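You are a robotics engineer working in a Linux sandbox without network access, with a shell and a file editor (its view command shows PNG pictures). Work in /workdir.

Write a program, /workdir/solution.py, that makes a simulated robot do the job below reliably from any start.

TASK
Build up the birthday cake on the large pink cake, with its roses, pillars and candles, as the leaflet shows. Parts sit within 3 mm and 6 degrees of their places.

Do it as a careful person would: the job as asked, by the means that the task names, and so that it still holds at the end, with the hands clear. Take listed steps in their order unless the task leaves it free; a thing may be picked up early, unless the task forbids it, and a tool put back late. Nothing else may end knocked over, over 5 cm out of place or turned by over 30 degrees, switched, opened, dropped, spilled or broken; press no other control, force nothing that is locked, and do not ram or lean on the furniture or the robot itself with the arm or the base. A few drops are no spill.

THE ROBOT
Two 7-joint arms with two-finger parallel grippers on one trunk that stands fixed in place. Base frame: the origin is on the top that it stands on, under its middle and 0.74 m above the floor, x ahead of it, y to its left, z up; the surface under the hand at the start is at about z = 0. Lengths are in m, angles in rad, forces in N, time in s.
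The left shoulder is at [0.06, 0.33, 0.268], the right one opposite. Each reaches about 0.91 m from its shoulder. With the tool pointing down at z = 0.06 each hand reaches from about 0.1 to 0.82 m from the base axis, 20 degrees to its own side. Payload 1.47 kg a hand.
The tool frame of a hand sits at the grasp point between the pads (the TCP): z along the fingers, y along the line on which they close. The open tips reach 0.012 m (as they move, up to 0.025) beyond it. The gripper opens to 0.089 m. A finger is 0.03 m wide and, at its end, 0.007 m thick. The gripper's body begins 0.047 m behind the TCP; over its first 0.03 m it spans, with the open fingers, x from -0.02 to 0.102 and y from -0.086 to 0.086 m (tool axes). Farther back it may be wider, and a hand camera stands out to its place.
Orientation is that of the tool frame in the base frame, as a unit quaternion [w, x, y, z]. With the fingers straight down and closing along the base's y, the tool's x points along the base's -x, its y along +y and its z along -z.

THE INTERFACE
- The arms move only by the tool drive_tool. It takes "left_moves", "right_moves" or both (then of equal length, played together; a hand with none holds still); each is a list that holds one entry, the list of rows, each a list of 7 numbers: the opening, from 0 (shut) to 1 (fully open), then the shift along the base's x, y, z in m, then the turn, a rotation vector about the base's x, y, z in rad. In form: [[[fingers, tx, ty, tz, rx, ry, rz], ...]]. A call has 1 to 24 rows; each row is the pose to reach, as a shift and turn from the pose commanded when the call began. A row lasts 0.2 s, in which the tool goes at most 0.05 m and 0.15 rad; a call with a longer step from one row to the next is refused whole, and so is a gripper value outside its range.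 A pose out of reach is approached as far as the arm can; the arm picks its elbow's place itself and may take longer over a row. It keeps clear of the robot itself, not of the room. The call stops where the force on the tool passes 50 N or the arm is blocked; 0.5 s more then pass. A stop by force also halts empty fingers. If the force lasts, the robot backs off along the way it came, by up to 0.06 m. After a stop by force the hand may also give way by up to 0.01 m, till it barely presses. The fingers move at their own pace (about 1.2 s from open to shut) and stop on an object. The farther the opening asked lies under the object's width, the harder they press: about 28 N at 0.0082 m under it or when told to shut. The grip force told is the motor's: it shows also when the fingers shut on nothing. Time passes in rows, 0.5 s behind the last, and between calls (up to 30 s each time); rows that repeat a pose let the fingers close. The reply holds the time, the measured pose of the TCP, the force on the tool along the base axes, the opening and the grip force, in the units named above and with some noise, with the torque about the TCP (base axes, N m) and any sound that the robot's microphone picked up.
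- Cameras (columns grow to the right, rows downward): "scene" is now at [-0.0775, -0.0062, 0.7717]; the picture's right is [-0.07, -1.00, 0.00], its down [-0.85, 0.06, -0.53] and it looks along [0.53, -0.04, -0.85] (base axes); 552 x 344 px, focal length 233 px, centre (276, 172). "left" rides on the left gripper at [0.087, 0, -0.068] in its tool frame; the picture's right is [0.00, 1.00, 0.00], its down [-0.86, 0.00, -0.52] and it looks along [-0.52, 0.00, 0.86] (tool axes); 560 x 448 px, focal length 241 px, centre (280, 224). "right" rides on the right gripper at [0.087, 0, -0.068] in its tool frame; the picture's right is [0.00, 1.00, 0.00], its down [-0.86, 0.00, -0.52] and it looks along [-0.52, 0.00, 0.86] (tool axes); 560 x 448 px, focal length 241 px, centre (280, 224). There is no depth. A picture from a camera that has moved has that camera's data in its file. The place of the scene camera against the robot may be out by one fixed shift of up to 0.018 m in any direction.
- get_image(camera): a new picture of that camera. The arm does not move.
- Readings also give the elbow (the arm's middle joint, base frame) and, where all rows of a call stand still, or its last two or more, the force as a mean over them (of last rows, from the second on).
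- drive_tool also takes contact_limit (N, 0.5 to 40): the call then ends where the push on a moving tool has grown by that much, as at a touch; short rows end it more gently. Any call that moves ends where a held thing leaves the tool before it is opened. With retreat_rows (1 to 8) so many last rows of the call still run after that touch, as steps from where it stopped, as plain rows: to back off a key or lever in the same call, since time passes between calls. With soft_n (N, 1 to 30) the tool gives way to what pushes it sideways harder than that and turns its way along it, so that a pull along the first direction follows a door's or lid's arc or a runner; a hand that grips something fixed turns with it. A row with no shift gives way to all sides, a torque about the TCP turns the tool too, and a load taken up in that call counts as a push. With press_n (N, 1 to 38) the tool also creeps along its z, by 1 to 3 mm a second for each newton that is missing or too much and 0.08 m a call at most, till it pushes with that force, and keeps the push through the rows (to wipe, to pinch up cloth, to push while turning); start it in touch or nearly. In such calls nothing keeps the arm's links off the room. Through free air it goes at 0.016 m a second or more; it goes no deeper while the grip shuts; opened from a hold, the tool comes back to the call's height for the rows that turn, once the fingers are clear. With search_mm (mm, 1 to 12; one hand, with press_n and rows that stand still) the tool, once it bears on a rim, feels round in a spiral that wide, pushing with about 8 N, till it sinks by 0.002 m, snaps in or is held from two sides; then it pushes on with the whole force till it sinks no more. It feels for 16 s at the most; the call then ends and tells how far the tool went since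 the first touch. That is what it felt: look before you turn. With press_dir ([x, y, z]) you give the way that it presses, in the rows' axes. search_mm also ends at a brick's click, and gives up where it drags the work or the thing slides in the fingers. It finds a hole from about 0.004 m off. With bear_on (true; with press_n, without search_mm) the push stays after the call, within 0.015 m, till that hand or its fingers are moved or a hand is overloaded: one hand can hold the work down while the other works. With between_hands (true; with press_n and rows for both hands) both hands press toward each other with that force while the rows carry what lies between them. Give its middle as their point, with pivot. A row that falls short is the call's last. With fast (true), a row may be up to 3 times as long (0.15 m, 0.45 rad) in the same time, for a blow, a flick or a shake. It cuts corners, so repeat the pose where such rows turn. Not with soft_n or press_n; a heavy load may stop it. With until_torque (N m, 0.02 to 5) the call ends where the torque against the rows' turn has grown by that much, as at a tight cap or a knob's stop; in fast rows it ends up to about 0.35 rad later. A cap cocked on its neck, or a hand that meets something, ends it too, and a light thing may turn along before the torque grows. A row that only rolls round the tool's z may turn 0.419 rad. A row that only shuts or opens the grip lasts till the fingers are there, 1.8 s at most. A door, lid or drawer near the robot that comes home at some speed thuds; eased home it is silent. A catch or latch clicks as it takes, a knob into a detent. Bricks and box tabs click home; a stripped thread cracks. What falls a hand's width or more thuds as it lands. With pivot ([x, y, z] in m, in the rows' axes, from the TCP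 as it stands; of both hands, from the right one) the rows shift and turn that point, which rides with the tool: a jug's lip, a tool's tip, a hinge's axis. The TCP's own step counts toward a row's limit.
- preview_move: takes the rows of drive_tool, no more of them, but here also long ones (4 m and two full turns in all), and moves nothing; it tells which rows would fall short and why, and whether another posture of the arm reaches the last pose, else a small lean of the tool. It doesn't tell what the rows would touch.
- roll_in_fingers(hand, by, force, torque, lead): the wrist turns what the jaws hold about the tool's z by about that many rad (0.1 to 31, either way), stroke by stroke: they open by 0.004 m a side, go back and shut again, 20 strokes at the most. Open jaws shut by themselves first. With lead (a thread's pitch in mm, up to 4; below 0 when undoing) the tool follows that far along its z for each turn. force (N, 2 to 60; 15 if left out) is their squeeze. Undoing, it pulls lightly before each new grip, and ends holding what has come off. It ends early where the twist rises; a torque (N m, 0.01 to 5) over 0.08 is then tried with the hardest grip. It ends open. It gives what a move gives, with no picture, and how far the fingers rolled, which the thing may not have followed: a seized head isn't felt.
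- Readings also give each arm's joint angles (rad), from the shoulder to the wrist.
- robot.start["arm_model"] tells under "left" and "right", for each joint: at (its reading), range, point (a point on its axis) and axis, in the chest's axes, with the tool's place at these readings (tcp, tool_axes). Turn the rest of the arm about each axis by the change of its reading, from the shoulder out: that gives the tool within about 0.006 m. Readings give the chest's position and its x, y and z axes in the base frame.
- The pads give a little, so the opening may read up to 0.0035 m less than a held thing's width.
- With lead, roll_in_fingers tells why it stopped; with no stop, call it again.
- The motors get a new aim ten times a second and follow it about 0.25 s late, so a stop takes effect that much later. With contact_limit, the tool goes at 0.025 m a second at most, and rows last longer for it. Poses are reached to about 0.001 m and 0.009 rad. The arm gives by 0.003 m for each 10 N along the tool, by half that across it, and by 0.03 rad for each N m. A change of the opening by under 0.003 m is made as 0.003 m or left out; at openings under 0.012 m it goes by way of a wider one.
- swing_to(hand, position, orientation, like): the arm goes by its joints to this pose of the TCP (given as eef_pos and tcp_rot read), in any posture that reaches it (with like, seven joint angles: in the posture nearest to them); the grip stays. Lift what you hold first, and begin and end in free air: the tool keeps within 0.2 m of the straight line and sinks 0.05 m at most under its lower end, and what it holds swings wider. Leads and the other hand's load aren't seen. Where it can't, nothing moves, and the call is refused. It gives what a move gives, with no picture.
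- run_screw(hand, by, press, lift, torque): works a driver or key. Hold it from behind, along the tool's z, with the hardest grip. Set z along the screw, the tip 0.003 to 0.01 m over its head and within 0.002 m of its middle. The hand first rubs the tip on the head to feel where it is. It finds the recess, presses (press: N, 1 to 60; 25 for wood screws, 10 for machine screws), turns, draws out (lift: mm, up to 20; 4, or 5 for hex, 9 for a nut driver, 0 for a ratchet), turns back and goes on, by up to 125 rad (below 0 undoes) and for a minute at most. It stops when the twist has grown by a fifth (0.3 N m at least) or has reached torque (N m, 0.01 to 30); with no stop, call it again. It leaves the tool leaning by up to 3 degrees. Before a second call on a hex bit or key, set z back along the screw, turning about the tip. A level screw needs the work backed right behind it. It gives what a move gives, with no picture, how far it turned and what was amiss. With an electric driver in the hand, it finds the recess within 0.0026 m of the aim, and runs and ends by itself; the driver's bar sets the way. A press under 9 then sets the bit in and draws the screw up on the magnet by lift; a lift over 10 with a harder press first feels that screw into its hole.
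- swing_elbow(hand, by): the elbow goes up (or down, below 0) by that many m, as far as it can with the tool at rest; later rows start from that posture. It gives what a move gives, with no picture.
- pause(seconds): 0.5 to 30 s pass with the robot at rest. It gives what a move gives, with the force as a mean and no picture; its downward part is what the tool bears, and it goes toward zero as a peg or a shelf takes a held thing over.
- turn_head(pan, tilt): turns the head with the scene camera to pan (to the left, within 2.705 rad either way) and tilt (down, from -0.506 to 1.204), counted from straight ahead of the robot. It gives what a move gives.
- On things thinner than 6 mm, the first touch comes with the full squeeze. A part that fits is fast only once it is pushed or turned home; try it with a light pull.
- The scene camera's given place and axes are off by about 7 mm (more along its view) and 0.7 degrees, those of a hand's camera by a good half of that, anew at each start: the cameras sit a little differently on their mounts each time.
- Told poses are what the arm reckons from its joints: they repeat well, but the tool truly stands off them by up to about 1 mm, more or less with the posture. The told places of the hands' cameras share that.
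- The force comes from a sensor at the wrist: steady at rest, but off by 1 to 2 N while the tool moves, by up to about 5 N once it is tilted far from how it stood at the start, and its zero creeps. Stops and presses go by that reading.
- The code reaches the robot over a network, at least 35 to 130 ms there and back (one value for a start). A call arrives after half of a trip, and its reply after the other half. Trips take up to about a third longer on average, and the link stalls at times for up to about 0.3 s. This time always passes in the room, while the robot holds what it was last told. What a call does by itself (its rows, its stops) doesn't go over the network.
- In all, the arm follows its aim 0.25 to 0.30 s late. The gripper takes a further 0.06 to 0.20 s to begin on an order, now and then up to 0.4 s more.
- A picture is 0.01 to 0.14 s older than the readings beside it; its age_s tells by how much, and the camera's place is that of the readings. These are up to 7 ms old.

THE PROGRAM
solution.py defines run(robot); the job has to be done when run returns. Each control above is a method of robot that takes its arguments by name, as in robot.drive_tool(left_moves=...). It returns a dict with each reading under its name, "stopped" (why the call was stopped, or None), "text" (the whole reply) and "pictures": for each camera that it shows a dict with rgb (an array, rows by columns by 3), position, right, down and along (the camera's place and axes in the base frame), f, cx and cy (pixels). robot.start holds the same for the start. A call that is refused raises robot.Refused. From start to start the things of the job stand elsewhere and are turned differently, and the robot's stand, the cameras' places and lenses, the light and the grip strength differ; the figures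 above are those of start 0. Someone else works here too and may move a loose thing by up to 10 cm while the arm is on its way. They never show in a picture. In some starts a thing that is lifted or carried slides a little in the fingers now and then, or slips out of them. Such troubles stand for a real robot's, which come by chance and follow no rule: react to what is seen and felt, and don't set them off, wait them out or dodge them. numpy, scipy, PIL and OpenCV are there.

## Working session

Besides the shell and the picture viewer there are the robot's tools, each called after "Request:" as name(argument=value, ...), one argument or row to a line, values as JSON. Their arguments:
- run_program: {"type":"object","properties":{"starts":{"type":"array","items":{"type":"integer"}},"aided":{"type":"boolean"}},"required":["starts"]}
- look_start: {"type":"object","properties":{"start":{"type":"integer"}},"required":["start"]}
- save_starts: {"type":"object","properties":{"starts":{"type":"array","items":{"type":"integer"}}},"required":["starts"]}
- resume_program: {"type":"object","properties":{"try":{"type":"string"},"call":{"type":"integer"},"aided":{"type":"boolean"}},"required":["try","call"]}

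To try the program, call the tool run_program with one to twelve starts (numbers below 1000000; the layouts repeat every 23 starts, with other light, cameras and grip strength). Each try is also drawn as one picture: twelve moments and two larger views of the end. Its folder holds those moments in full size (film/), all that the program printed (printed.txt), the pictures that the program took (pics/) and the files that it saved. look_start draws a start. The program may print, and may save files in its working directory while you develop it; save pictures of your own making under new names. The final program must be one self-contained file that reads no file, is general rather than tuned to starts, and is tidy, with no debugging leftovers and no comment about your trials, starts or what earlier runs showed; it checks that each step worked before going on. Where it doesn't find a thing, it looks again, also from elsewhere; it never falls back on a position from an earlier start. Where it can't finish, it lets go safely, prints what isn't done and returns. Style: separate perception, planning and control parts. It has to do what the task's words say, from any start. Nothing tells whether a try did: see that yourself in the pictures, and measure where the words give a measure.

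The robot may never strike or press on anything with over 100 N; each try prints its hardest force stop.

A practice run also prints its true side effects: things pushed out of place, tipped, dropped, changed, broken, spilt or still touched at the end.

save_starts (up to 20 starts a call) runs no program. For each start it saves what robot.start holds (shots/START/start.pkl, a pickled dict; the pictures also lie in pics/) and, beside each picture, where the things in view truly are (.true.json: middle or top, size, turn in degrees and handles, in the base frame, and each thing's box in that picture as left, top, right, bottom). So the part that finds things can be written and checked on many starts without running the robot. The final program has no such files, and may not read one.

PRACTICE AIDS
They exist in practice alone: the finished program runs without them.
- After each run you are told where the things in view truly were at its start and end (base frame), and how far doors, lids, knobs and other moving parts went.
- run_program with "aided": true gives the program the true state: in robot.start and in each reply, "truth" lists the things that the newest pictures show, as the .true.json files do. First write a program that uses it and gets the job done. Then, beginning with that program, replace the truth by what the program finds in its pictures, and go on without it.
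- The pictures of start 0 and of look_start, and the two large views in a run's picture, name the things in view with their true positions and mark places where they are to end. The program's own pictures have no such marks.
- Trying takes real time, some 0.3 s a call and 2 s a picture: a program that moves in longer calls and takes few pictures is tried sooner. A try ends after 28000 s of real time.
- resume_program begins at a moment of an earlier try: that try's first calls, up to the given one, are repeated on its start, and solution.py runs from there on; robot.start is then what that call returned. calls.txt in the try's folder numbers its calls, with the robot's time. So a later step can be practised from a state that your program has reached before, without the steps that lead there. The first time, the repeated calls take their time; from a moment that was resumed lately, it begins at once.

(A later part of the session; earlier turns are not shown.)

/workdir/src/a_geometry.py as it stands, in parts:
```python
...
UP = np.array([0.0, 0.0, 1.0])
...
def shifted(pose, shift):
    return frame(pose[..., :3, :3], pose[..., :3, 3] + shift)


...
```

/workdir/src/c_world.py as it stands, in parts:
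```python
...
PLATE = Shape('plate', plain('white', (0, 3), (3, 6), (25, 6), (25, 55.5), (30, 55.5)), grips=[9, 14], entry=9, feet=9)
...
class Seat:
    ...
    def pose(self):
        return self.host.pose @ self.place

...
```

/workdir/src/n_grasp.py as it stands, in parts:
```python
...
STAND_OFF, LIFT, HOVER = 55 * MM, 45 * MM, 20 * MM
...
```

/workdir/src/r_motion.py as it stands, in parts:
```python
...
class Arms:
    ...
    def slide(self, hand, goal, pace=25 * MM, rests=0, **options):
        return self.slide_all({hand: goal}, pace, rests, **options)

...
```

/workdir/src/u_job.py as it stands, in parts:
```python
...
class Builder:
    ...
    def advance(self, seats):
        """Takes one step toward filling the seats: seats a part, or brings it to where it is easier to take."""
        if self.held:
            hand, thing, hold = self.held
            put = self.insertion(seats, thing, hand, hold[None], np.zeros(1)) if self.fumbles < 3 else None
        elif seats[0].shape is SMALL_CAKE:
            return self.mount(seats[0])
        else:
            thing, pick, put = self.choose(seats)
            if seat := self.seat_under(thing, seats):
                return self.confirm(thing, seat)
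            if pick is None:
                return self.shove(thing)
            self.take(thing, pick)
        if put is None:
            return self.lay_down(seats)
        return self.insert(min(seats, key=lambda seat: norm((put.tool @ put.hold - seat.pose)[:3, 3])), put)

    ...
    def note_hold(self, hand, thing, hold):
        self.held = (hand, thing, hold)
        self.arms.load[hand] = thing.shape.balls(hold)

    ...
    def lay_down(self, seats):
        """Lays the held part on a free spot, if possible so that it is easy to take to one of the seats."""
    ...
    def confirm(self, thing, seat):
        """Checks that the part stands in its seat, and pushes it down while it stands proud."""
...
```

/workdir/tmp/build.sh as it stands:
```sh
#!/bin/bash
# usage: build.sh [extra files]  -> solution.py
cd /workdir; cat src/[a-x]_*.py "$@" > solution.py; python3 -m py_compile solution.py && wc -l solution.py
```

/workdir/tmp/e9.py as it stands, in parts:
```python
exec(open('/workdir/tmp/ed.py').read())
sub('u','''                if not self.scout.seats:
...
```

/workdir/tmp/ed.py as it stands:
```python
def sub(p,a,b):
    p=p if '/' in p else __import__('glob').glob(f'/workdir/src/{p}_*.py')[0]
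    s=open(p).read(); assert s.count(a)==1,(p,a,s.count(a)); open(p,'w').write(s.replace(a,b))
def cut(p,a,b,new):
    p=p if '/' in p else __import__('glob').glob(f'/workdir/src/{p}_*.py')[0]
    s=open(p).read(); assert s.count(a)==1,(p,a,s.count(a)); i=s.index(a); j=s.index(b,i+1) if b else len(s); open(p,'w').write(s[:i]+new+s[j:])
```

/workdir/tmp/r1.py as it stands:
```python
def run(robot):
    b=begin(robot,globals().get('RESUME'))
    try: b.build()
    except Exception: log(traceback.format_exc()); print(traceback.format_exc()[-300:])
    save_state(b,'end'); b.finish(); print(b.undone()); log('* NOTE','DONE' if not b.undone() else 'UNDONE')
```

```bash
cd /workdir && cat src/m_plan.py
```

```text
# ======================================================================================
# Planning: postures, routes and viewpoints
# ======================================================================================

JOINT_WEIGHTS = np.array([1.0, 1.0, 1.0, 1.0, 0.7, 0.7, 0.4])
ROUTE_GAP = 12 * MM
BENT_BACK = -0.9


def camera_poses(mount, target, eyes, dips=(0.1, 0.4), rolls=12):
    """Tool poses (eyes, dips, rolls) that show the target from the eyes, `dip` above the picture's middle."""
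    sight = axes_along(target - eyes)[:, None, None]
    spin = about(2, np.linspace(0, 2 * np.pi, rolls, endpoint=False))
    axes = sight @ spin @ about(0, -np.array(dips))[:, None]
    return frame(axes, eyes[:, None, None]) @ inverse(mount)


def strain(joints):
    """A cost for postures that lie near the wrist's limits or its singularity."""
    return (2 * np.maximum(np.abs(joints[..., [4, 6]]) - 1.9, 0).sum(-1)
            + 3 * np.maximum(0.45 - np.abs(joints[..., 5]), 0) + 2 * np.maximum(BENT_BACK - joints[..., 5], 0))


class Planner:
    """Finds postures and routes that keep the arms clear of the world and of each other."""

    def __init__(self, start, world):
        self.arms = {hand: Arm(start, hand) for hand in HANDS}
        self.world = world
        self.random = np.random.default_rng(0)

    def clearance(self, hand, joints, body, rival=None, ignore=()):
        """The least gap for each posture (n, 7); `body` and `rival` are the hand's and the other arm's balls."""
        centres, radii = self.arms[hand].balls(joints, body)
        gaps = self.world.clearance(centres, radii, ignore)
        first_of_hand = len(Arm.BALL_RADII)
        own = self.apart(centres[:, first_of_hand:], radii[first_of_hand:], self.arms[hand].column)
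        column = self.arms[OTHER[hand]].column
        other = self.apart(centres, radii, column if rival is None else np.vstack([column, rival]))
        return np.minimum(gaps, np.minimum(own, other))

    @staticmethod
    def apart(centres, radii, rival):
        """The least gap between each set of balls and the rival's; small balls are thinned out."""
        mine = (radii > 10 * MM) | (np.arange(len(radii)) % 3 == 0)
        rival = rival[(rival[:, 3] > 10 * MM) | (np.arange(len(rival)) % 3 == 0)]
        centres = centres[:, mine]
        squares = norm(centres)[..., None] ** 2 - 2 * centres @ rival[:, :3].T + norm(rival[:, :3]) ** 2
        return (np.sqrt(np.maximum(squares, 0)) - radii[mine, None] - rival[:, 3]).min((1, 2))

    def occupied(self, hand, joints, body):
        """The balls (x, y, z, radius) of the arm in each of the postures, as one list."""
        centres, radii = self.arms[hand].balls(np.atleast_2d(joints), body)
        return np.c_[centres.reshape(-1, 3), np.tile(radii, len(centres))]

    def tracks(self, hand, paths):
        """For paths of poses (n, k, 4, 4): which can be followed, and with what joints (m, k, 7)."""
        joints, usable = self.arms[hand].postures(paths)
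        joints, usable = np.swapaxes(joints, 1, 2), usable.all(1)
        usable &= np.abs(np.diff(joints, axis=2)).max((2, 3), initial=0) < 0.7
        return np.nonzero(usable)[0], joints[usable]

    def choose(self, hand, poses, costs, now, body, rival=None, count=4):
        """A few cheap and unlike poses that can be taken with a gap all round, as (cost, hand, pose, joints)."""
        index, joints = self.tracks(hand, poses[:, None])
        easy = joints[:, 0, 5] > BENT_BACK
        index, joints, found = index[easy], joints[easy, 0], []
        costs = costs[index] + 0.25 * norm((joints - now) * JOINT_WEIGHTS) + strain(joints)
        costs += 1.5 * self.crowding(hand, poses[index])
        order = np.argsort(costs)[:1500]
        for batch in np.split(order, range(60, len(order), 60)) if len(order) else ():
            for i in batch[self.clearance(hand, joints[batch], body, rival) >= ROUTE_GAP + 5 * MM]:
                if all(np.abs(joints[i] - option[3]).max() > 0.5 for option in found):
                    barred = self.clearance(hand, np.linspace(now, joints[i], 8), body, rival).min() < -0.03
                    found.append((costs[i] + barred, hand, poses[index[i]], joints[i]))
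            if len(found) >= count:
                break
        return sorted(found, key=lambda option: option[0])[:2 * count]

    def crowding(self, hand, tools):
        """How near the wrist comes to the other arm's shoulder, from 0 to 1."""
        wrists = tools[:, :3, 3] - 0.15 * tools[:, :3, 2]
        return ramp(norm((wrists - self.arms[OTHER[hand]].shoulder)[:, :2]), 0.5, 0.25)

    def viewpoints(self, hand, mount, points, blockers, earlier, ranges, elevations, now, body, rival):
        """Views of the points past the blockers, from another side than the earlier eyes; as `choose` gives them."""
        target = points.mean(0)
        azimuth, elevation, span = grid(np.arange(24) * np.pi / 12, elevations, ranges).T
        ways = direction(azimuth, elevation)
        eyes = target + ways * span[:, None]
        near = [solid for solid in blockers if solid.distance(target) < max(ranges)]
        hidden = np.mean([np.min([solid.hit(point, unit(eyes - point)) for solid in near], 0) < span for point in points], 0)
        costs = 8 * hidden + 10 * (span - ranges[0]) + np.abs(elevation - elevations[0])
        for eye in earlier:
            costs += 3 * ramp(np.abs(ways @ unit(eye - target)), 0.3, 1) ** 2
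        poses = camera_poses(mount, target, eyes, (0.15, 0.45))
        costs = np.broadcast_to(costs[:, None, None], poses.shape[:3])
        return self.choose(hand, poses.reshape(-1, 4, 4), costs.ravel(), now, body, rival)

    def route(self, hand, start, goal, body, rival):
        """Postures to swing through from start to goal, found on a small lazy roadmap; None if there are none."""
        arm = self.arms[hand]
        ends = self.clearance(hand, np.array([start, goal]), body, rival)
        blends = start + np.array([0, 1, 0.5, 0.25, 0.75])[:, None] * (goal - start)
        lift, fold = grid([0.12, 0.3, 0.55], [0, 1]).T
        detours = lift[:, None] * arm.signs * (np.outer(fold, np.eye(7)[3]) - np.eye(7)[1])
        vias = (blends[:, None] + detours).reshape(-1, 7)
        spread = self.random.normal(0, 1, (4, *vias.shape)) * [0.3, 0.15, 0, 0.3, 0.45, 0.4, 0.4]
        vias = np.vstack([vias, *(vias + spread)])
        vias = np.clip(vias, arm.low + arm.LIMIT_MARGIN, arm.high - arm.LIMIT_MARGIN)
        tools = arm.forward(vias)[0]
        fit = (self.clearance(hand, vias, body, rival) > ROUTE_GAP) & (tools[:, 2, 3] < 0.62) & (tools[:, 0, 3] > 0.1)
        nodes = np.vstack([start, goal, vias[fit]])
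        needs = np.r_[np.minimum(ends - 1 * MM, ROUTE_GAP), np.full(fit.sum(), ROUTE_GAP)]
        lengths = norm((nodes[:, None] - nodes) * JOINT_WEIGHTS) + 0.6
        checked = set()
        while len(checked) < 400:
            steps = shortest_path(lengths)
            if steps is None:
                break
            fresh = [edge for edge in zip(steps, steps[1:]) if edge not in checked]
            if not fresh:
                return nodes[steps[1:]]
            a, b = fresh[0]
            checked.add((a, b))
            if not self.edge_is_clear(hand, nodes[a], nodes[b], needs[a], needs[b], body, rival):
                lengths[a, b] = lengths[b, a] = np.inf
        return None

    def edge_is_clear(self, hand, a, b, need_a, need_b, body, rival):
        """Whether the straight way between two postures keeps its gap; near the ends theirs will do."""
        sweep = np.abs(b - a) @ [0.6, 0.6, 0.4, 0.5, 0.25, 0.25, 0.11]
        share = np.linspace(0, 1, 3 + int(sweep / 0.02))
        need = np.minimum(ROUTE_GAP, np.minimum(need_a + 0.05 * sweep * share, need_b + 0.05 * sweep * (1 - share)))
        return all((self.clearance(hand, a + share[some, None] * (b - a), body, rival) >= need[some]).all()
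                   for some in (np.s_[1::5], np.s_[:]))

    def is_direct(self, hand, a, b):
        """Whether the tool keeps so near the straight line between two postures that the robot takes no way of its own."""
        tools = self.arms[hand].forward(np.linspace(a, b, 12))[0][:, :3, 3]
        stray = norm(tools - np.linspace(tools[0], tools[-1], 12)).max()
        return stray < 0.06 and tools[:, 2].min() > min(tools[0, 2], tools[-1, 2]) - 0.025


class Coverage:
    """Picks views, one after the other, that show a patch of the table from several sides."""

    def __init__(self, planner, mounts, points, heights, blockers=()):
        self.planner, self.points, self.blockers = planner, points, blockers
        self.seen = []
        self.options = {}
        middle = points.mean(0)
        for hand in HANDS:
            targets = points[planner.random.integers(len(points), size=110)]
            eyes = targets + planner.random.normal(0, 0.07, targets.shape)
            eyes[:, 2] = planner.random.uniform(*heights, len(eyes))
            poses = np.concatenate([camera_poses(mounts[hand], target + (middle - target) * 0.15, eye[None], [0.3], 10)
                                    for target, eye in zip(targets, eyes)]).reshape(-1, 4, 4)
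            places = poses[:, :3, 3]
            roomy = (places[:, 0] > 0.15) & (norm((places - planner.arms[OTHER[hand]].shoulder)[:, :2]) > 0.32)
            poses = poses[roomy & planner.arms[hand].postures(poses)[1].any(-1)]
            self.options[hand] = poses, *self.sight(poses @ mounts[hand])

    def sight(self, cameras):
        """How well each camera shows each point past the fingers, and along which ray."""
        rays = self.points - cameras[:, None, :3, 3]
        local, distance, rays = rays @ cameras[:, :3, :3], norm(rays), unit(rays)
        across, down = np.moveaxis(local[..., :2] / np.maximum(local[..., 2:], 1e-3), -1, 0)
        shown = (down > -0.82) & (((np.abs(across) < 1.05) & (down < 0.14)) | ((np.abs(across) < 0.28) & (down < 0.6)))
        for solid in self.blockers:
            for row, camera, ray, reach in zip(shown, cameras, rays, distance):
                row &= solid.hit(camera[:3, 3], ray) > reach
        return shown * np.minimum(0.38 / distance, 1) ** 2 * ramp(-rays[..., 2], 0.4, 0.7), rays

    def note(self, camera):
        self.seen.append([x[0] for x in self.sight(camera[None])])

    def next_views(self, hand, now, body):
        """The best views for this hand, as Planner.choose gives them."""
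        poses, gain, rays = self.options[hand]
        for earlier, earlier_rays in self.seen:
            alike = ramp(np.einsum('nmi,mi->nm', rays, earlier_rays), 0.85, 0.98)
            gain = gain * (1 - np.sqrt(earlier) * (0.45 + 0.5 * alike))
        far = np.maximum(norm(poses[:, :3, 3] - self.planner.arms[OTHER[hand]].shoulder), 0.1)
        near = norm(poses[:, :3, 3] - self.planner.arms[hand].shoulder)
        return self.planner.choose(hand, poses, near / far * 0.5 - 5 * np.log(gain.mean(1) + 1e-4), now, body)


def shortest_path(lengths):
    """The nodes of the shortest way from node 0 to node 1, or None."""
    cost, before = lengths[0].copy(), np.zeros(len(lengths), int)
    for _ in range(3):
        through = cost[:, None] + lengths
        better = through.min(0) < cost
        before[better], cost[better] = through.argmin(0)[better], through.min(0)[better]
    steps = [1]
    while steps[-1] != 0:
        steps.append(int(before[steps[-1]]))
    return steps[::-1] if np.isfinite(cost[1]) else None
```

```bash
cd /workdir && python3 - <<'E'
exec(open('/workdir/tmp/ed.py').read())
sub('u','''        hand, thing, hold = self.held
        if thing.shape is PLATE:
            self.note_hold(hand, thing, self.scout.find_feet''','''        (hand, thing, hold), planned = self.held, put.tool
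        if thing.shape is PLATE:
            self.note_hold(hand, thing, self.scout.find_feet''')
sub('u','''                return self.confirm(thing, seat)
        self.arms.slide(hand, shifted(self.arms.pose(hand), UP * LIFT))
        return self.lay_down([seat])''','''                return self.confirm(thing, seat)
        self.handling.shunned.append(planned)
        self.arms.slide(hand, shifted(self.arms.pose(hand), UP * LIFT))
        return self.lay_down([seat])''')
E
diff src/u_job.py tmp/src_bak5/u_job.py; bash tmp/build.sh tmp/devlog.py tmp/dev.py tmp/r1.py; df -h /workdir | tail -1
```

```text
318c318
<                 self.arms.slide(hand, shifted(self.arms.pose(hand), miss * PLAY / max(norm(miss), 2.5 * PLAY)))
---
>                 self.arms.slide(hand, shifted(self.arms.pose(hand), miss * min(0.4, PLAY / norm(miss))))
322c322
<         (hand, thing, hold), planned = self.held, put.tool
---
>         hand, thing, hold = self.held
333d332
<         self.handling.shunned.append(planned)
2896 solution.py
/dev/vda        252G   12G   71G  14% /
```

Request:
run_program(
  starts=[22,48,50,52,53,57,58,59,61,62,63,64],
  aided=true,
)

```text
start 22: the program ran to its end; ended at 1301 s after 883 calls; force stops 0; side effects: none; picture: runs/028_start22/film.png
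truly, at the start (base frame, m): large pink cake middle [0.489, -0.004, 0.049], turned -42.0 degrees; spiked cake pillar middle [0.852, -0.31, 0.011], turned 155.0 degrees; spiked cake pillar middle [0.635, -0.29, 0.021], turned 118.0 degrees; spiked cake pillar middle [0.677, -0.027, 0.036], turned 35.0 degrees; spiked cake pillar middle [0.552, -0.361, 0.013], turned 145.0 degrees; red sugar rose middle [0.716, -0.33, 0.029], turned -81.0 degrees; yellow sugar rose middle [0.699, -0.271, 0.029], turned 7.0 degrees; red sugar rose middle [0.832, -0.182, 0.019], turned 10.0 degrees; yellow sugar rose middle [0.728, -0.181, 0.024], turned -18.0 degrees; red sugar rose middle [0.641, -0.063, 0.029], turned 128.0 degrees; yellow sugar rose middle [0.482, -0.372, 0.011], turned 129.0 degrees; separator plate middle [0.598, -0.166, 0.03], turned 135.0 degrees; small white cake middle [0.216, 0.131, 0.066], turned 135.0 degrees; gold candle holder middle [0.265, -0.021, 0.027], turned 97.0 degrees; blue twist candle middle [0.392, 0.202, 0.039], turned 135.0 degrees; gold candle holder middle [0.279, -0.065, 0.017], turned -59.0 degrees
truly, at the end (base frame, m): large pink cake middle [0.489, -0.004, 0.049], turned -42.0 degrees; spiked cake pillar middle [0.53, -0.003, 0.101], turned 130.0 degrees; spiked cake pillar middle [0.487, 0.036, 0.101], turned 149.0 degrees; red sugar rose middle [0.418, -0.028, 0.086], turned -171.0 degrees; yellow sugar rose middle [0.434, 0.046, 0.086], turned 125.0 degrees; red sugar rose middle [0.505, 0.069, 0.086], turned 74.0 degrees; yellow sugar rose middle [0.561, 0.018, 0.086], turned -40.0 degrees; red sugar rose middle [0.545, -0.054, 0.086], turned 6.0 degrees; yellow sugar rose middle [0.473, -0.078, 0.086], turned 142.0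 degrees; small white cake middle [0.49, -0.005, 0.17], turned 139.0 degrees; gold candle holder middle [0.46, -0.006, 0.196], turned -148.0 degrees; blue twist candle middle [0.489, 0.025, 0.228], turned 100.0 degrees; gold candle holder middle [0.52, -0.003, 0.196], turned -73.0 degrees; blue twist candle middle [0.46, -0.006, 0.229], turned 177.0 degrees; gold candle holder middle [0.491, -0.035, 0.196], turned 78.0 degrees; blue twist candle middle [0.491, -0.035, 0.229], turned 85.0 degrees
[]

start 48: the program ran to its end; ended at 1390 s after 903 calls; force stops 0; side effects: none; picture: runs/028_start48/film.png
truly, at the start (base frame, m): large pink cake middle [0.462, 0.155, 0.049], turned 0.0 degrees; spiked cake pillar middle [0.672, -0.207, 0.013], turned 110.0 degrees; spiked cake pillar middle [0.375, -0.002, 0.021], turned 104.0 degrees; spiked cake pillar middle [0.424, -0.15, 0.021], turned 175.0 degrees; spiked cake pillar middle [0.323, -0.065, 0.011], turned -179.0 degrees; red sugar rose middle [0.528, -0.149, 0.029], turned 17.0 degrees; yellow sugar rose middle [0.611, -0.272, 0.029], turned -80.0 degrees; red sugar rose middle [0.583, -0.167, 0.025], turned -175.0 degrees; yellow sugar rose middle [0.48, -0.148, 0.029], turned -40.0 degrees; red sugar rose middle [0.619, -0.008, 0.029], turned -45.0 degrees; yellow sugar rose middle [0.494, -0.2, 0.029], turned 118.0 degrees; separator plate middle [0.51, -0.041, 0.03], turned 88.0 degrees; small white cake middle [0.468, 0.441, 0.066], turned 88.0 degrees; gold candle holder middle [0.653, 0.299, 0.027], turned 177.0 degrees; blue twist candle middle [0.64, 0.359, 0.039], turned 88.0 degrees; gold candle holder middle [0.627, 0.252, 0.027], turned -130.0 degrees
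truly, at the end (base frame, m): large pink cake middle [0.462, 0.155, 0.049], turned 0.0 degrees; spiked cake pillar middle [0.49, 0.126, 0.101], turned 130.0 degrees; spiked cake pillar middle [0.49, 0.183, 0.101], turned -82.0 degrees; spiked cake pillar middle [0.433, 0.183, 0.101], turned 157.0 degrees; red sugar rose middle [0.537, 0.155, 0.086], turned 74.0 degrees; yellow sugar rose middle [0.5, 0.09, 0.086], turned 108.0 degrees; red sugar rose middle [0.425, 0.22, 0.086], turned 30.0 degrees; yellow sugar rose middle [0.387, 0.155, 0.086], turned -131.0 degrees; red sugar rose middle [0.424, 0.09, 0.086], turned 161.0 degrees; yellow sugar rose middle [0.499, 0.22, 0.086], turned -143.0 degrees; small white cake middle [0.462, 0.154, 0.17], turned 89.0 degrees; gold candle holder middle [0.441, 0.175, 0.196], turned 141.0 degrees; blue twist candle middle [0.441, 0.175, 0.228], turned 4.0 degrees; blue twist candle middle [0.482, 0.133, 0.229], turned -12.0 degrees; gold candle holder middle [0.482, 0.132, 0.196], turned 76.0 degrees; blue twist candle middle [0.44, 0.133, 0.228], turned 140.0 degrees
[]

start 50: the program ran to its end; ended at 1401 s after 926 calls; force stops 0; side effects: none; picture: runs/028_start50/film.png
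truly, at the start (base frame, m): large pink cake middle [0.425, 0.157, 0.049], turned -90.0 degrees; spiked cake pillar middle [0.33, -0.004, 0.011], turned 177.0 degrees; spiked cake pillar middle [0.445, -0.194, 0.021], turned -35.0 degrees; spiked cake pillar middle [0.368, -0.047, 0.046], turned 27.0 degrees; spiked cake pillar middle [0.607, -0.28, 0.036], turned 52.0 degrees; red sugar rose middle [0.604, 0.022, 0.029], turned -162.0 degrees; yellow sugar rose middle [0.488, -0.168, 0.029], turned -160.0 degrees; red sugar rose middle [0.443, -0.262, 0.029], turned -82.0 degrees; yellow sugar rose middle [0.591, -0.066, 0.021], turned -115.0 degrees; red sugar rose middle [0.557, -0.276, 0.019], turned 152.0 degrees; yellow sugar rose middle [0.646, 0.147, 0.029], turned 5.0 degrees; separator plate middle [0.505, -0.04, 0.03], turned 90.0 degrees; small white cake middle [0.445, 0.44, 0.066], turned 90.0 degrees; gold candle holder middle [0.646, 0.22, 0.027], turned 166.0 degrees; blue twist candle middle [0.62, 0.365, 0.039], turned 90.0 degrees; gold candle holder middle [0.573, 0.293, 0.027], turned 15.0 degrees
truly, at the end (base frame, m): large pink cake middle [0.425, 0.157, 0.049], turned -90.0 degrees; red sugar rose middle [0.36, 0.194, 0.086], turned -42.0 degrees; red sugar rose middle [0.425, 0.082, 0.086], turned 80.0 degrees; yellow sugar rose middle [0.361, 0.119, 0.086], turned -8.0 degrees; small white cake middle [0.425, 0.157, 0.17], turned 91.0 degrees; gold candle holder middle [0.446, 0.179, 0.196], turned 175.0 degrees; blue twist candle middle [0.62, 0.365, 0.039], turned 90.0 degrees; gold candle holder middle [0.404, 0.136, 0.196], turned -9.0 degrees; blue twist candle middle [0.62, 0.415, 0.039], turned 90.0 degrees; gold candle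 holder middle [0.445, 0.137, 0.196], turned -10.0 degrees; blue twist candle middle [0.62, 0.465, 0.039], turned 90.0 degrees; gold candle holder middle [0.587, 0.448, 0.017], turned 114.0 degrees; blue twist candle middle [0.62, 0.515, 0.039], turned 90.0 degrees; slate grey cake board middle [0.505, 0.15, 0.023], turned 90.0 degrees; cake leaflet middle [0.185, -0.058, 0.133], turned 91.0 degrees
()
         ~~~~~~~^^
  File "solution.py", line 2461, in build
    self.complete(seats)
    ~~~~~~~~~~~~~^^^^^^^
  File "solution.py", line 2487, in complete
    raise trouble or Setback(f'a {free[0].shape.name} would not go into its place')
<run_path>.Setback: a holder would not go into its place

['holder', 'candle', 'candle', 'candle', 'candle']

start 52: the program ran to its end; ended at 1254 s after 891 calls; force stops 0; side effects: none; picture: runs/028_start52/film.png
truly, at the start (base frame, m): large pink cake middle [0.519, 0.19, 0.049], turned 3.0 degrees; spiked cake pillar middle [0.535, -0.338, 0.011], turned 108.0 degrees; spiked cake pillar middle [0.489, -0.127, 0.021], turned 53.0 degrees; spiked cake pillar middle [0.586, -0.248, 0.02], turned -11.0 degrees; spiked cake pillar middle [0.324, -0.075, 0.011], turned -175.0 degrees; red sugar rose middle [0.398, -0.277, 0.019], turned -120.0 degrees; yellow sugar rose middle [0.457, -0.242, 0.029], turned 14.0 degrees; red sugar rose middle [0.435, -0.185, 0.029], turned 172.0 degrees; yellow sugar rose middle [0.633, -0.056, 0.029], turned 0.0 degrees; red sugar rose middle [0.611, -0.319, 0.011], turned -12.0 degrees; yellow sugar rose middle [0.617, -0.006, 0.029], turned -157.0 degrees; separator plate middle [0.505, -0.04, 0.03], turned 90.0 degrees; small white cake middle [0.445, 0.44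, 0.066], turned 90.0 degrees; gold candle holder middle [0.273, 0.286, 0.008], turned 83.0 degrees; blue twist candle middle [0.62, 0.365, 0.039], turned 90.0 degrees; gold candle holder middle [0.363, 0.22, 0.027], turned -88.0 degrees
truly, at the end (base frame, m): large pink cake middle [0.519, 0.191, 0.049], turned 3.0 degrees; spiked cake pillar middle [0.546, 0.22, 0.101], turned 146.0 degrees; spiked cake pillar middle [0.489, 0.217, 0.101], turned -48.0 degrees; red sugar rose middle [0.485, 0.124, 0.086], turned 15.0 degrees; red sugar rose middle [0.478, 0.253, 0.086], turned 100.0 degrees; yellow sugar rose middle [0.554, 0.257, 0.086], turned -11.0 degrees; red sugar rose middle [0.594, 0.194, 0.086], turned 40.0 degrees; yellow sugar rose middle [0.444, 0.187, 0.086], turned -173.0 degrees; small white cake middle [0.519, 0.191, 0.17], turned 92.0 degrees; blue twist candle middle [0.54, 0.212, 0.229], turned -125.0 degrees; gold candle holder middle [0.498, 0.211, 0.196], turned 150.0 degrees; blue twist candle middle [0.499, 0.211, 0.229], turned 144.0 degrees; gold candle holder middle [0.541, 0.212, 0.196], turned 97.0 degrees; blue twist candle middle [0.5, 0.17, 0.229], turned 152.0 degrees; gold candle holder middle [0.499, 0.169, 0.196], turned 102.0 degrees; blue twist candle middle [0.541, 0.171, 0.229], turned 39.0 degrees
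[]

start 53: the program ran to its end; ended at 1286 s after 875 calls; force stops 0; side effects: none; picture: runs/028_start53/film.png
truly, at the start (base frame, m): large pink cake middle [0.466, -0.032, 0.049], turned 135.0 degrees; spiked cake pillar middle [0.786, -0.33, 0.014], turned 105.0 degrees; spiked cake pillar middle [0.541, -0.328, 0.036], turned -30.0 degrees; spiked cake pillar middle [0.49, -0.235, 0.021], turned 179.0 degrees; spiked cake pillar middle [0.635, -0.45, 0.011], turned 77.0 degrees; red sugar rose middle [0.73, -0.368, 0.019], turned 4.0 degrees; yellow sugar rose middle [0.682, -0.083, 0.029], turned 3.0 degrees; red sugar rose middle [0.632, -0.277, 0.029], turned -166.0 degrees; yellow sugar rose middle [0.683, -0.322, 0.029], turned 12.0 degrees; red sugar rose middle [0.613, 0.043, 0.019], turned -163.0 degrees; yellow sugar rose middle [0.712, -0.285, 0.029], turned -96.0 degrees; separator plate middle [0.602, -0.165, 0.03], turned 135.0 degrees; small white cake middle [0.218, 0.129, 0.066], turned 135.0 degrees; gold candle holder middle [0.354, -0.191, 0.017], turned -170.0 degrees; blue twist candle middle [0.394, 0.201, 0.039], turned 135.0 degrees; gold candle holder middle [0.577, 0.063, 0.018], turned -50.0 degrees
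truly, at the end (base frame, m): large pink cake middle [0.466, -0.032, 0.049], turned 136.0 degrees; spiked cake pillar middle [0.466, 0.008, 0.101], turned 74.0 degrees; spiked cake pillar middle [0.426, -0.032, 0.101], turned 38.0 degrees; spiked cake pillar middle [0.466, -0.072, 0.101], turned 173.0 degrees; spiked cake pillar middle [0.506, -0.031, 0.101], turned -159.0 degrees; red sugar rose middle [0.447, -0.104, 0.086], turned 52.0 degrees; yellow sugar rose middle [0.395, -0.052, 0.086], turned -2.0 degrees; red sugar rose middle [0.413, 0.021, 0.086], turned -68.0 degrees; yellow sugar rose middle [0.52, -0.084, 0.086], turned 63.0 degrees; red sugar rose middle [0.538, -0.011, 0.086], turned 146.0 degrees; yellow sugar rose middle [0.485, 0.041, 0.086], turned -44.0 degrees; small white cake middle [0.465, -0.033, 0.17], turned 136.0 degrees; gold candle holder middle [0.495, -0.032, 0.196], turned -56.0 degrees; blue twist candle middle [0.495, -0.031, 0.229], turned -80.0 degrees; gold candle holder middle [0.465, -0.063, 0.196], turned 148.0 degrees; blue twist candle middle [0.465, -0.063, 0.229], turned 68.0 degrees
[]

start 57: the program ran to its end; ended at 1254 s after 882 calls; force stops 0; side effects: none; picture: runs/028_start57/film.png
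truly, at the start (base frame, m): large pink cake middle [0.502, 0.144, 0.049], turned 90.0 degrees; spiked cake pillar middle [0.505, -0.169, 0.022], turned 158.0 degrees; spiked cake pillar middle [0.428, -0.249, 0.021], turned -16.0 degrees; spiked cake pillar middle [0.323, -0.181, 0.011], turned 7.0 degrees; spiked cake pillar middle [0.329, 0.222, 0.011], turned -10.0 degrees; red sugar rose middle [0.641, -0.156, 0.029], turned -30.0 degrees; yellow sugar rose middle [0.428, -0.163, 0.029], turned 142.0 degrees; red sugar rose middle [0.514, -0.258, 0.029], turned 28.0 degrees; yellow sugar rose middle [0.584, -0.272, 0.029], turned -38.0 degrees; red sugar rose middle [0.659, -0.259, 0.019], turned -54.0 degrees; yellow sugar rose middle [0.66, 0.088, 0.019], turned 26.0 degrees; separator plate middle [0.503, -0.046, 0.03], turned 90.0 degrees; small white cake middle [0.441, 0.434, 0.066], turned 90.0 degrees; gold candle holder middle [0.597, 0.304, 0.027], turned -2.0 degrees; blue twist candle middle [0.616, 0.36, 0.039], turned 90.0 degrees; gold candle holder middle [0.651, 0.25, 0.027], turned -21.0 degrees
truly, at the end (base frame, m): large pink cake middle [0.503, 0.144, 0.049], turned 90.0 degrees; spiked cake pillar middle [0.531, 0.173, 0.101], turned 36.0 degrees; spiked cake pillar middle [0.475, 0.116, 0.101], turned -21.0 degrees; spiked cake pillar middle [0.475, 0.172, 0.101], turned -42.0 degrees; red sugar rose middle [0.567, 0.107, 0.086], turned 56.0 degrees; yellow sugar rose middle [0.437, 0.181, 0.086], turned 126.0 degrees; red sugar rose middle [0.502, 0.22, 0.086], turned 73.0 degrees; yellow sugar rose middle [0.568, 0.182, 0.086], turned 56.0 degrees; red sugar rose middle [0.438, 0.107, 0.086], turned -29.0 degrees; yellow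 sugar rose middle [0.503, 0.069, 0.086], turned -105.0 degrees; small white cake middle [0.503, 0.145, 0.17], turned 91.0 degrees; gold candle holder middle [0.524, 0.125, 0.196], turned -80.0 degrees; blue twist candle middle [0.524, 0.166, 0.229], turned 68.0 degrees; gold candle holder middle [0.481, 0.166, 0.196], turned -35.0 degrees; blue twist candle middle [0.481, 0.165, 0.229], turned -6.0 degrees; gold candle holder middle [0.481, 0.123, 0.196], turned 31.0 degrees
[]

start 58: the program ran to its end; ended at 1466 s after 1003 calls; force stops 0; side effects: none; picture: runs/028_start58/film.png
truly, at the start (base frame, m): large pink cake middle [0.451, -0.032, 0.049], turned 135.0 degrees; spiked cake pillar middle [0.559, -0.409, 0.011], turned -131.0 degrees; spiked cake pillar middle [0.692, -0.116, 0.021], turned -31.0 degrees; spiked cake pillar middle [0.634, -0.292, 0.027], turned 140.0 degrees; spiked cake pillar middle [0.665, -0.291, 0.021], turned -157.0 degrees; red sugar rose middle [0.471, -0.23, 0.029], turned -146.0 degrees; yellow sugar rose middle [0.617, -0.262, 0.029], turned 129.0 degrees; red sugar rose middle [0.784, -0.148, 0.016], turned -14.0 degrees; yellow sugar rose middle [0.659, -0.42, 0.016], turned -141.0 degrees; red sugar rose middle [0.69, -0.245, 0.029], turned 126.0 degrees; yellow sugar rose middle [0.555, 0.061, 0.029], turned -43.0 degrees; separator plate middle [0.586, -0.166, 0.03], turned 135.0 degrees; small white cake middle [0.203, 0.131, 0.066], turned 135.0 degrees; gold candle holder middle [0.232, 0.009, 0.027], turned 96.0 degrees; blue twist candle middle [0.38, 0.201, 0.039], turned 135.0 degrees; gold candle holder middle [0.341, 0.071, 0.027], turned -147.0 degrees
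truly, at the end (base frame, m): large pink cake middle [0.451, -0.032, 0.049], turned 135.0 degrees; spiked cake pillar middle [0.491, -0.031, 0.101], turned -53.0 degrees; spiked cake pillar middle [0.451, 0.009, 0.101], turned -177.0 degrees; spiked cake pillar middle [0.411, -0.031, 0.101], turned 128.0 degrees; red sugar rose middle [0.431, -0.104, 0.086], turned -4.0 degrees; yellow sugar rose middle [0.379, -0.051, 0.086], turned -147.0 degrees; red sugar rose middle [0.524, -0.012, 0.086], turned -40.0 degrees; red sugar rose middle [0.398, 0.021, 0.086], turned 26.0 degrees; yellow sugar rose middle [0.47, 0.041, 0.086], turned -47.0 degrees; small white cake middle [0.451, -0.031, 0.17], turned 136.0 degrees; gold candle holder middle [0.451, -0.002, 0.196], turned 81.0 degrees; blue twist candle middle [0.481, -0.03, 0.229], turned -79.0 degrees; gold candle holder middle [0.481, -0.03, 0.196], turned -139.0 degrees; blue twist candle middle [0.451, -0.061, 0.229], turned -112.0 degrees; gold candle holder middle [0.451, -0.061, 0.196], turned 59.0 degrees; blue twist candle middle [0.451, -0.002, 0.229], turned 85.0 degrees
[]

start 59: the program ran to its end; ended at 1222 s after 879 calls; force stops 0; side effects: none; picture: runs/028_start59/film.png
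truly, at the start (base frame, m): large pink cake middle [0.428, -0.055, 0.049], turned 132.0 degrees; spiked cake pillar middle [0.579, -0.449, 0.019], turned -86.0 degrees; spiked cake pillar middle [0.643, -0.336, 0.022], turned -144.0 degrees; spiked cake pillar middle [0.586, -0.015, 0.019], turned -60.0 degrees; spiked cake pillar middle [0.599, -0.289, 0.022], turned 143.0 degrees; red sugar rose middle [0.664, -0.121, 0.029], turned 116.0 degrees; yellow sugar rose middle [0.672, -0.368, 0.029], turned 41.0 degrees; red sugar rose middle [0.772, -0.293, 0.029], turned 100.0 degrees; yellow sugar rose middle [0.447, -0.411, 0.014], turned -26.0 degrees; red sugar rose middle [0.641, -0.426, 0.029], turned 138.0 degrees; yellow sugar rose middle [0.802, -0.239, 0.016], turned 138.0 degrees; separator plate middle [0.556, -0.195, 0.03], turned 132.0 degrees; small white cake middle [0.188, 0.119, 0.066], turned 132.0 degrees; gold candle holder middle [0.581, -0.103, 0.027], turned 37.0 degrees; blue twist candle middle [0.368, 0.181, 0.039], turned 132.0 degrees; gold candle holder middle [0.327, 0.074, 0.027], turned 116.0 degrees
truly, at the end (base frame, m): large pink cake middle [0.427, -0.055, 0.049], turned 132.0 degrees; spiked cake pillar middle [0.468, -0.057, 0.101], turned -159.0 degrees; spiked cake pillar middle [0.426, -0.095, 0.101], turned 140.0 degrees; spiked cake pillar middle [0.387, -0.053, 0.101], turned 120.0 degrees; spiked cake pillar middle [0.429, -0.015, 0.101], turned 125.0 degrees; red sugar rose middle [0.5, -0.039, 0.086], turned 86.0 degrees; yellow sugar rose middle [0.354, -0.07, 0.086], turned 119.0 degrees; red sugar rose middle [0.405, -0.126, 0.086], turned 72.0 degrees; yellow sugar rose middle [0.478, -0.111, 0.086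], turned 66.0 degrees; red sugar rose middle [0.377, 0.001, 0.086], turned 141.0 degrees; yellow sugar rose middle [0.451, 0.016, 0.086], turned 84.0 degrees; small white cake middle [0.427, -0.055, 0.17], turned 132.0 degrees; gold candle holder middle [0.398, -0.053, 0.196], turned 132.0 degrees; blue twist candle middle [0.426, -0.085, 0.229], turned -119.0 degrees; gold candle holder middle [0.426, -0.085, 0.196], turned -60.0 degrees; blue twist candle middle [0.398, -0.054, 0.229], turned -120.0 degrees
[]

start 61: the program ran to its end; ended at 1165 s after 818 calls; force stops 0; side effects: none; picture: runs/028_start61/film.png
truly, at the start (base frame, m): large pink cake middle [0.463, -0.032, 0.049], turned 135.0 degrees; spiked cake pillar middle [0.469, -0.232, 0.021], turned 173.0 degrees; spiked cake pillar middle [0.714, -0.383, 0.036], turned -41.0 degrees; spiked cake pillar middle [0.385, -0.179, 0.036], turned -140.0 degrees; spiked cake pillar middle [0.508, -0.343, 0.011], turned 27.0 degrees; red sugar rose middle [0.683, -0.418, 0.019], turned 98.0 degrees; yellow sugar rose middle [0.76, -0.321, 0.029], turned -44.0 degrees; red sugar rose middle [0.825, -0.184, 0.029], turned -47.0 degrees; yellow sugar rose middle [0.663, -0.326, 0.029], turned -86.0 degrees; red sugar rose middle [0.675, -0.121, 0.029], turned 8.0 degrees; yellow sugar rose middle [0.668, -0.066, 0.029], turned -73.0 degrees; separator plate middle [0.598, -0.166, 0.03], turned 135.0 degrees; small white cake middle [0.216, 0.131, 0.066], turned 135.0 degrees; gold candle holder middle [0.414, 0.225, 0.027], turned 93.0 degrees; blue twist candle middle [0.392, 0.202, 0.039], turned 135.0 degrees; gold candle holder middle [0.588, 0.07, 0.017], turned -99.0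 degrees
truly, at the end (base frame, m): large pink cake middle [0.463, -0.032, 0.049], turned 135.0 degrees; spiked cake pillar middle [0.504, -0.032, 0.101], turned -23.0 degrees; spiked cake pillar middle [0.423, -0.032, 0.101], turned -154.0 degrees; spiked cake pillar middle [0.464, -0.072, 0.101], turned 137.0 degrees; spiked cake pillar middle [0.464, 0.008, 0.101], turned -50.0 degrees; red sugar rose middle [0.444, -0.104, 0.086], turned 108.0 degrees; yellow sugar rose middle [0.516, -0.085, 0.086], turned 13.0 degrees; red sugar rose middle [0.41, 0.022, 0.086], turned 45.0 degrees; yellow sugar rose middle [0.391, -0.051, 0.086], turned -17.0 degrees; red sugar rose middle [0.536, -0.012, 0.086], turned -20.0 degrees; yellow sugar rose middle [0.483, 0.04, 0.086], turned -16.0 degrees; small white cake middle [0.464, -0.032, 0.17], turned 135.0 degrees; gold candle holder middle [0.434, -0.031, 0.196], turned -6.0 degrees; blue twist candle middle [0.495, -0.032, 0.228], turned 97.0 degrees; gold candle holder middle [0.464, -0.061, 0.196], turned 150.0 degrees; blue twist candle middle [0.433, -0.032, 0.229], turned -113.0 degrees
[]

start 62: the program ran to its end; ended at 1225 s after 852 calls; force stops 0; side effects: none; picture: runs/028_start62/film.png
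truly, at the start (base frame, m): large pink cake middle [0.463, -0.032, 0.049], turned 135.0 degrees; spiked cake pillar middle [0.828, -0.269, 0.036], turned 31.0 degrees; spiked cake pillar middle [0.641, -0.263, 0.022], turned 140.0 degrees; spiked cake pillar middle [0.777, -0.31, 0.022], turned 136.0 degrees; spiked cake pillar middle [0.47, -0.337, 0.011], turned 60.0 degrees; red sugar rose middle [0.696, -0.089, 0.029], turned 29.0 degrees; yellow sugar rose middle [0.67, -0.331, 0.029], turned 26.0 degrees; red sugar rose middle [0.809, -0.159, 0.019], turned -51.0 degrees; yellow sugar rose middle [0.633, -0.42, 0.019], turned 164.0 degrees; red sugar rose middle [0.658, -0.109, 0.029], turned -50.0 degrees; yellow sugar rose middle [0.733, -0.185, 0.024], turned -40.0 degrees; separator plate middle [0.598, -0.166, 0.03], turned 135.0 degrees; small white cake middle [0.216, 0.131, 0.066], turned 135.0 degrees; gold candle holder middle [0.619, 0.01, 0.027], turned -157.0 degrees; blue twist candle middle [0.392, 0.202, 0.039], turned 135.0 degrees; gold candle holder middle [0.327, 0.03, 0.027], turned -98.0 degrees
truly, at the end (base frame, m): large pink cake middle [0.463, -0.032, 0.049], turned 135.0 degrees; spiked cake pillar middle [0.423, -0.031, 0.101], turned 144.0 degrees; spiked cake pillar middle [0.503, -0.032, 0.101], turned 142.0 degrees; spiked cake pillar middle [0.463, 0.008, 0.101], turned 127.0 degrees; red sugar rose middle [0.41, 0.021, 0.086], turned -125.0 degrees; yellow sugar rose middle [0.483, 0.041, 0.086], turned 82.0 degrees; red sugar rose middle [0.536, -0.012, 0.086], turned -73.0 degrees; yellow sugar rose middle [0.516, -0.085, 0.086], turned -143.0 degrees; red sugar rose middle [0.444, -0.104, 0.086], turned 4.0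 degrees; yellow sugar rose middle [0.391, -0.051, 0.086], turned -50.0 degrees; small white cake middle [0.464, -0.031, 0.17], turned 134.0 degrees; gold candle holder middle [0.493, -0.032, 0.196], turned 116.0 degrees; blue twist candle middle [0.493, -0.032, 0.229], turned 127.0 degrees; gold candle holder middle [0.464, -0.001, 0.196], turned 109.0 degrees; blue twist candle middle [0.434, -0.032, 0.229], turned -114.0 degrees; gold candle holder middle [0.463, -0.061, 0.196], turned -167.0 degrees
[]

start 63: the program ran to its end; ended at 938 s after 641 calls; force stops 0; side effects: none; picture: runs/028_start63/film.png
truly, at the start (base frame, m): large pink cake middle [0.465, -0.033, 0.049], turned 136.0 degrees; spiked cake pillar middle [0.685, -0.357, 0.021], turned -1.0 degrees; spiked cake pillar middle [0.653, -0.301, 0.021], turned 58.0 degrees; spiked cake pillar middle [0.689, -0.258, 0.021], turned -136.0 degrees; spiked cake pillar middle [0.626, -0.268, 0.021], turned 88.0 degrees; red sugar rose middle [0.659, -0.409, 0.029], turned 71.0 degrees; yellow sugar rose middle [0.587, -0.34, 0.029], turned -159.0 degrees; red sugar rose middle [0.658, -0.005, 0.019], turned 109.0 degrees; yellow sugar rose middle [0.66, -0.073, 0.029], turned 53.0 degrees; red sugar rose middle [0.747, -0.313, 0.029], turned -111.0 degrees; yellow sugar rose middle [0.503, -0.219, 0.029], turned -70.0 degrees; separator plate middle [0.602, -0.165, 0.03], turned 136.0 degrees; small white cake middle [0.215, 0.125, 0.066], turned 136.0 degrees; gold candle holder middle [0.328, 0.093, 0.027], turned 61.0 degrees; blue twist candle middle [0.39, 0.199, 0.039], turned 136.0 degrees; gold candle holder middle [0.271, -0.066, 0.017], turned 92.0 degrees
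truly, at the end (base frame, m): large pink cake middle [0.466, -0.03, 0.049], turned 136.0 degrees; spiked cake pillar middle [0.427, -0.031, 0.101], turned 54.0 degrees; spiked cake pillar middle [0.468, -0.07, 0.101], turned -90.0 degrees; red sugar rose middle [0.447, -0.103, 0.086], turned 127.0 degrees; yellow sugar rose middle [0.485, 0.042, 0.086], turned -43.0 degrees; red sugar rose middle [0.413, 0.022, 0.086], turned -9.0 degrees; yellow sugar rose middle [0.394, -0.051, 0.086], turned -76.0 degrees; separator plate middle [0.468, -0.03, 0.148], turned -134.0 degrees; small white cake middle [0.34, 0.061, 0.049], turned 12.0 degrees; gold candle holder middle [0.271, -0.066, 0.017], turned 92.0 degrees; gold candle holder middle [0.253, 0.212, 0.017], turned 131.0 degrees; blue twist candle middle [0.318, 0.269, 0.039], turned 135.0 degrees; gold candle holder middle [0.207, 0.311, 0.017], turned 128.0 degrees; slate grey cake board middle [0.465, -0.033, 0.023], turned 136.0 degrees; cake leaflet middle [0.473, -0.507, 0.133], turned 134.0 degrees
ution.py", line 2256, in search_cake
    return self.locate(self.small, 40 * MM)
           ~~~~~~~~~~~^^^^^^^^^^^^^^^^^^^^^
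  File "solution.py", line 2828, in g
    r=f(*a,**k)
  File "solution.py", line 2250, in locate
    raise Lost(cake.shape, cake.top)
<run_path>.Lost: a small cake is missing

['small cake', 'holder', 'holder', 'holder', 'holder', 'candle', 'candle', 'candle', 'candle']

start 64: the program ran to its end; ended at 1478 s after 973 calls; force stops 0; side effects: none; picture: runs/028_start64/film.png
truly, at the start (base frame, m): large pink cake middle [0.5, 0.041, 0.049], turned 43.0 degrees; spiked cake pillar middle [0.707, -0.363, 0.021], turned -169.0 degrees; spiked cake pillar middle [0.575, -0.339, 0.021], turned -120.0 degrees; spiked cake pillar middle [0.729, -0.079, 0.019], turned 90.0 degrees; spiked cake pillar middle [0.691, -0.021, 0.014], turned -41.0 degrees; red sugar rose middle [0.744, -0.322, 0.029], turned -92.0 degrees; yellow sugar rose middle [0.643, -0.059, 0.029], turned -146.0 degrees; red sugar rose middle [0.689, -0.119, 0.029], turned 105.0 degrees; yellow sugar rose middle [0.632, -0.438, 0.01], turned 136.0 degrees; red sugar rose middle [0.458, -0.235, 0.029], turned 170.0 degrees; yellow sugar rose middle [0.852, -0.227, 0.029], turned 133.0 degrees; separator plate middle [0.598, -0.166, 0.03], turned 135.0 degrees; small white cake middle [0.216, 0.131, 0.066], turned 135.0 degrees; gold candle holder middle [0.391, 0.313, 0.017], turned 57.0 degrees; blue twist candle middle [0.392, 0.202, 0.039], turned 135.0 degrees; gold candle holder middle [0.244, -0.015, 0.027], turned 42.0 degrees
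truly, at the end (base frame, m): large pink cake middle [0.5, 0.04, 0.049], turned 43.0 degrees; spiked cake pillar middle [0.502, 0.08, 0.101], turned 170.0 degrees; spiked cake pillar middle [0.46, 0.041, 0.101], turned 170.0 degrees; spiked cake pillar middle [0.499, -0.001, 0.101], turned 140.0 degrees; red sugar rose middle [0.428, 0.063, 0.086], turned 18.0 degrees; yellow sugar rose middle [0.445, -0.011, 0.086], turned -60.0 degrees; red sugar rose middle [0.517, -0.033, 0.086], turned 144.0 degrees; yellow sugar rose middle [0.483, 0.114, 0.086], turned -125.0 degrees; small white cake middle [0.5, 0.04, 0.17], turned 132.0 degrees; gold candle holder middle [0.53, 0.039, 0.196], turned 2.0 degrees; blue twist candle middle [0.502, 0.07, 0.229], turned 109.0 degrees; gold candle holder middle [0.47, 0.041, 0.196], turned 53.0 degrees; blue twist candle middle [0.47, 0.041, 0.229], turned 171.0 degrees; gold candle holder middle [0.502, 0.07, 0.196], turned 33.0 degrees; blue twist candle middle [0.498, 0.01, 0.229], turned 65.0 degrees; gold candle holder middle [0.499, 0.01, 0.196], turned 114.0 degrees
[]
```

```bash
cd /workdir && python3 tmp/sum.py 028 2>&1 | cut -c1-420
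```

```text
22: lay@65 y refused@137 y MOVED(separator)@161 r r r y R MOVED(separator)@329 p refused@360 p p p R MOVED(separator)@480 MOVED(separator)@489 MOVED(separator)@503 PLATE MOVED(small)@541 SMALL@544 held(0.6,6/1,0.76)@575 held(0.7,1/6,0.68)@581 h h held(36.1,1/0,0.70)@656 h h R held(221.1,0/0,0.45)@740 c held(235.1,1/0,0.47)@778 c c c R R DONE@881
48: r y r held(1.7,1/1,0.44)@196 y y lay@240 drag@240 held(2.1,3/0,0.69)@273 r R p p lay@372 refused@408 p lay@427 refused@464 refused@466 p R MOVED(separator)@513 MOVED(separator)@521 MOVED(separator)@537 PLATE MOVED(small)@574 SMALL@577 held(206.4,0/0,0.59)@603 h touch3@642 touch3@646 h h h R c held(224.8,0/0,0.47)@799 c c held(41.2,1/0,0.42)@873 c R R DONE@900
50: lay@62 refused@75 touch3@83 refused@113 refused@115 y lay@141 held(2.1,1/1,0.52)@185 touch3@188 touch3@192 touch3@196 y r r y r R held(1.7,1/1,0.62)@396 p lay@416 touch3@433 p p p R MOVED(separator)@568 MOVED(separator)@576 MOVED(separator)@589 PLATE MOVED(small)@625 SMALL@628 held(204.9,2/0,0.72)@659 h h h lay@745 drag@745 touch6@751 lay@758 drag@758 [Lost a holder is missing]@770 lay@786 drag@786 touch3@790 [Lo
52: r y r y y r R refused@301 p refused@347 touch4@362 p p p R MOVED(separator)@480 MOVED(separator)@488 MOVED(separator)@503 PLATE MOVED(small)@540 SMALL@543 lay@550 h held(42.5,0/0,0.66)@632 h held(41.2,0/0,0.69)@670 touch3@673 touch3@677 h h R held(223.4,1/0,0.49)@753 c c held(46.8,0/0,0.54)@826 c held(42.8,1/0,0.56)@864 c R R DONE@889
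53: held(1.7,1/1,0.66)@82 r held(1.7,1/1,0.68)@116 r held(1.9,0/1,0.62)@152 r held(1.8,1/1,0.44)@189 y held(2.2,1/0,0.60)@223 y y R p p held(2.0,1/1,0.45)@367 p held(2.5,1/0,0.54)@402 p R MOVED(separator)@435 MOVED(separator)@444 held(2.8,1/1,0.51)@447 MOVED(separator)@456 PLATE HARDSTOP@491 MOVED(small)@496 SMALL@499 lay@507 refused@520 held(1.8,0/1,0.67)@556 h lay@576 held(1.9,1/1,0.72)@619 touch3@622 touch3@626 h 
57: r r y held(1.9,1/0,0.53)@190 touch3@193 y r y R refused@296 held(2.2,4/1,0.63)@304 touch3@307 p p p touch3@427 p R MOVED(separator)@461 MOVED(separator)@468 MOVED(separator)@480 PLATE MOVED(small)@517 SMALL@520 touch3@548 touch3@552 h held(40.1,6/0,0.62)@588 held(42.5,0/0,0.54)@595 h [Lost a holder is missing]@612 held(0.6,7/1,0.61)@649 held(0.7,0/8,0.59)@655 touch3@658 touch3@662 h h R held(235.2,1/0,0.38)@740 c
58: r held(2.2,1/1,0.60)@118 y r r y y R lay@285 p lay@345 p touch4@413 [Setback the fingers did not get to a pillar]@415 p [Lost a pillar is missing]@458 refused@487 refused@488 refused@489 refused@490 [Lost a pillar is missing]@498 p R MOVED(separator)@611 MOVED(separator)@620 MOVED(separator)@632 PLATE MOVED(small)@672 SMALL@675 h h [Lost a holder is missing]@761 h held(36.7,1/0,0.72)@832 h R c held(31.8,3/0,0.55)
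59: y y r r r y R lay@284 p p p p R MOVED(separator)@468 MOVED(separator)@479 MOVED(separator)@494 PLATE MOVED(small)@532 SMALL@535 held(206.0,0/0,0.68)@561 h held(206.6,1/180,0.75)@598 h lay@617 h h R held(238.8,1/0,0.53)@743 c held(222.4,1/0,0.65)@779 c c c R R DONE@879
61: r r r y y y R p refused@327 refused@328 p p p R MOVED(separator)@439 MOVED(separator)@448 MOVED(separator)@462 PLATE MOVED(small)@499 SMALL@502 h held(217.4,0/0,0.67)@566 h h h R c held(32.0,1/0,0.57)@719 c held(31.8,1/0,0.47)@757 c c R R DONE@816
62: r r r y y lay@234 drag@234 touch3@268 y R refused@303 p lay@328 refused@362 p p p R MOVED(separator)@475 MOVED(separator)@484 MOVED(separator)@496 PLATE MOVED(small)@534 SMALL@537 held(2.2,1/2,0.63)@564 h held(2.7,4/2,0.74)@602 h h held(37.8,1/0,0.73)@676 h R c held(31.3,3/0,0.54)@749 c held(31.6,2/0,0.34)@788 c c R R DONE@850
63: r r r y [Setback the fingers missed a yellow rose]@217 lay@223 touch3@238 y y R p touch3@385 touch5@386 touch3@390 p p p R MOVED(separator)@498 MOVED(separator)@508 MOVED(separator)@522 PLATE [Setback the small cake did not get onto the sp]@558 MOVED(large)@562 MOVED(separator)@562 MOVED(small)@562 MOVED(small)@565 [Lost a small cake is missing]@571++++++++++ END@637 UNDONE@641
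64: lay@68 refused@80 touch3@85 y r r y y r R lay@310 touch3@324 p p p lay@454 drag@454 touch6@459 lay@466 touch3@480 p R MOVED(separator)@548 MOVED(separator)@557 MOVED(separator)@570 PLATE MOVED(small)@610 SMALL@614 lay@621 held(1.7,0/1,0.66)@668 h h held(37.1,0/0,0.61)@746 h h R held(222.8,6/0,0.55)@822 held(221.8,1/0,0.56)@828 c c held(59.5,1/0,0.54)@905 c c R R DONE@972
```

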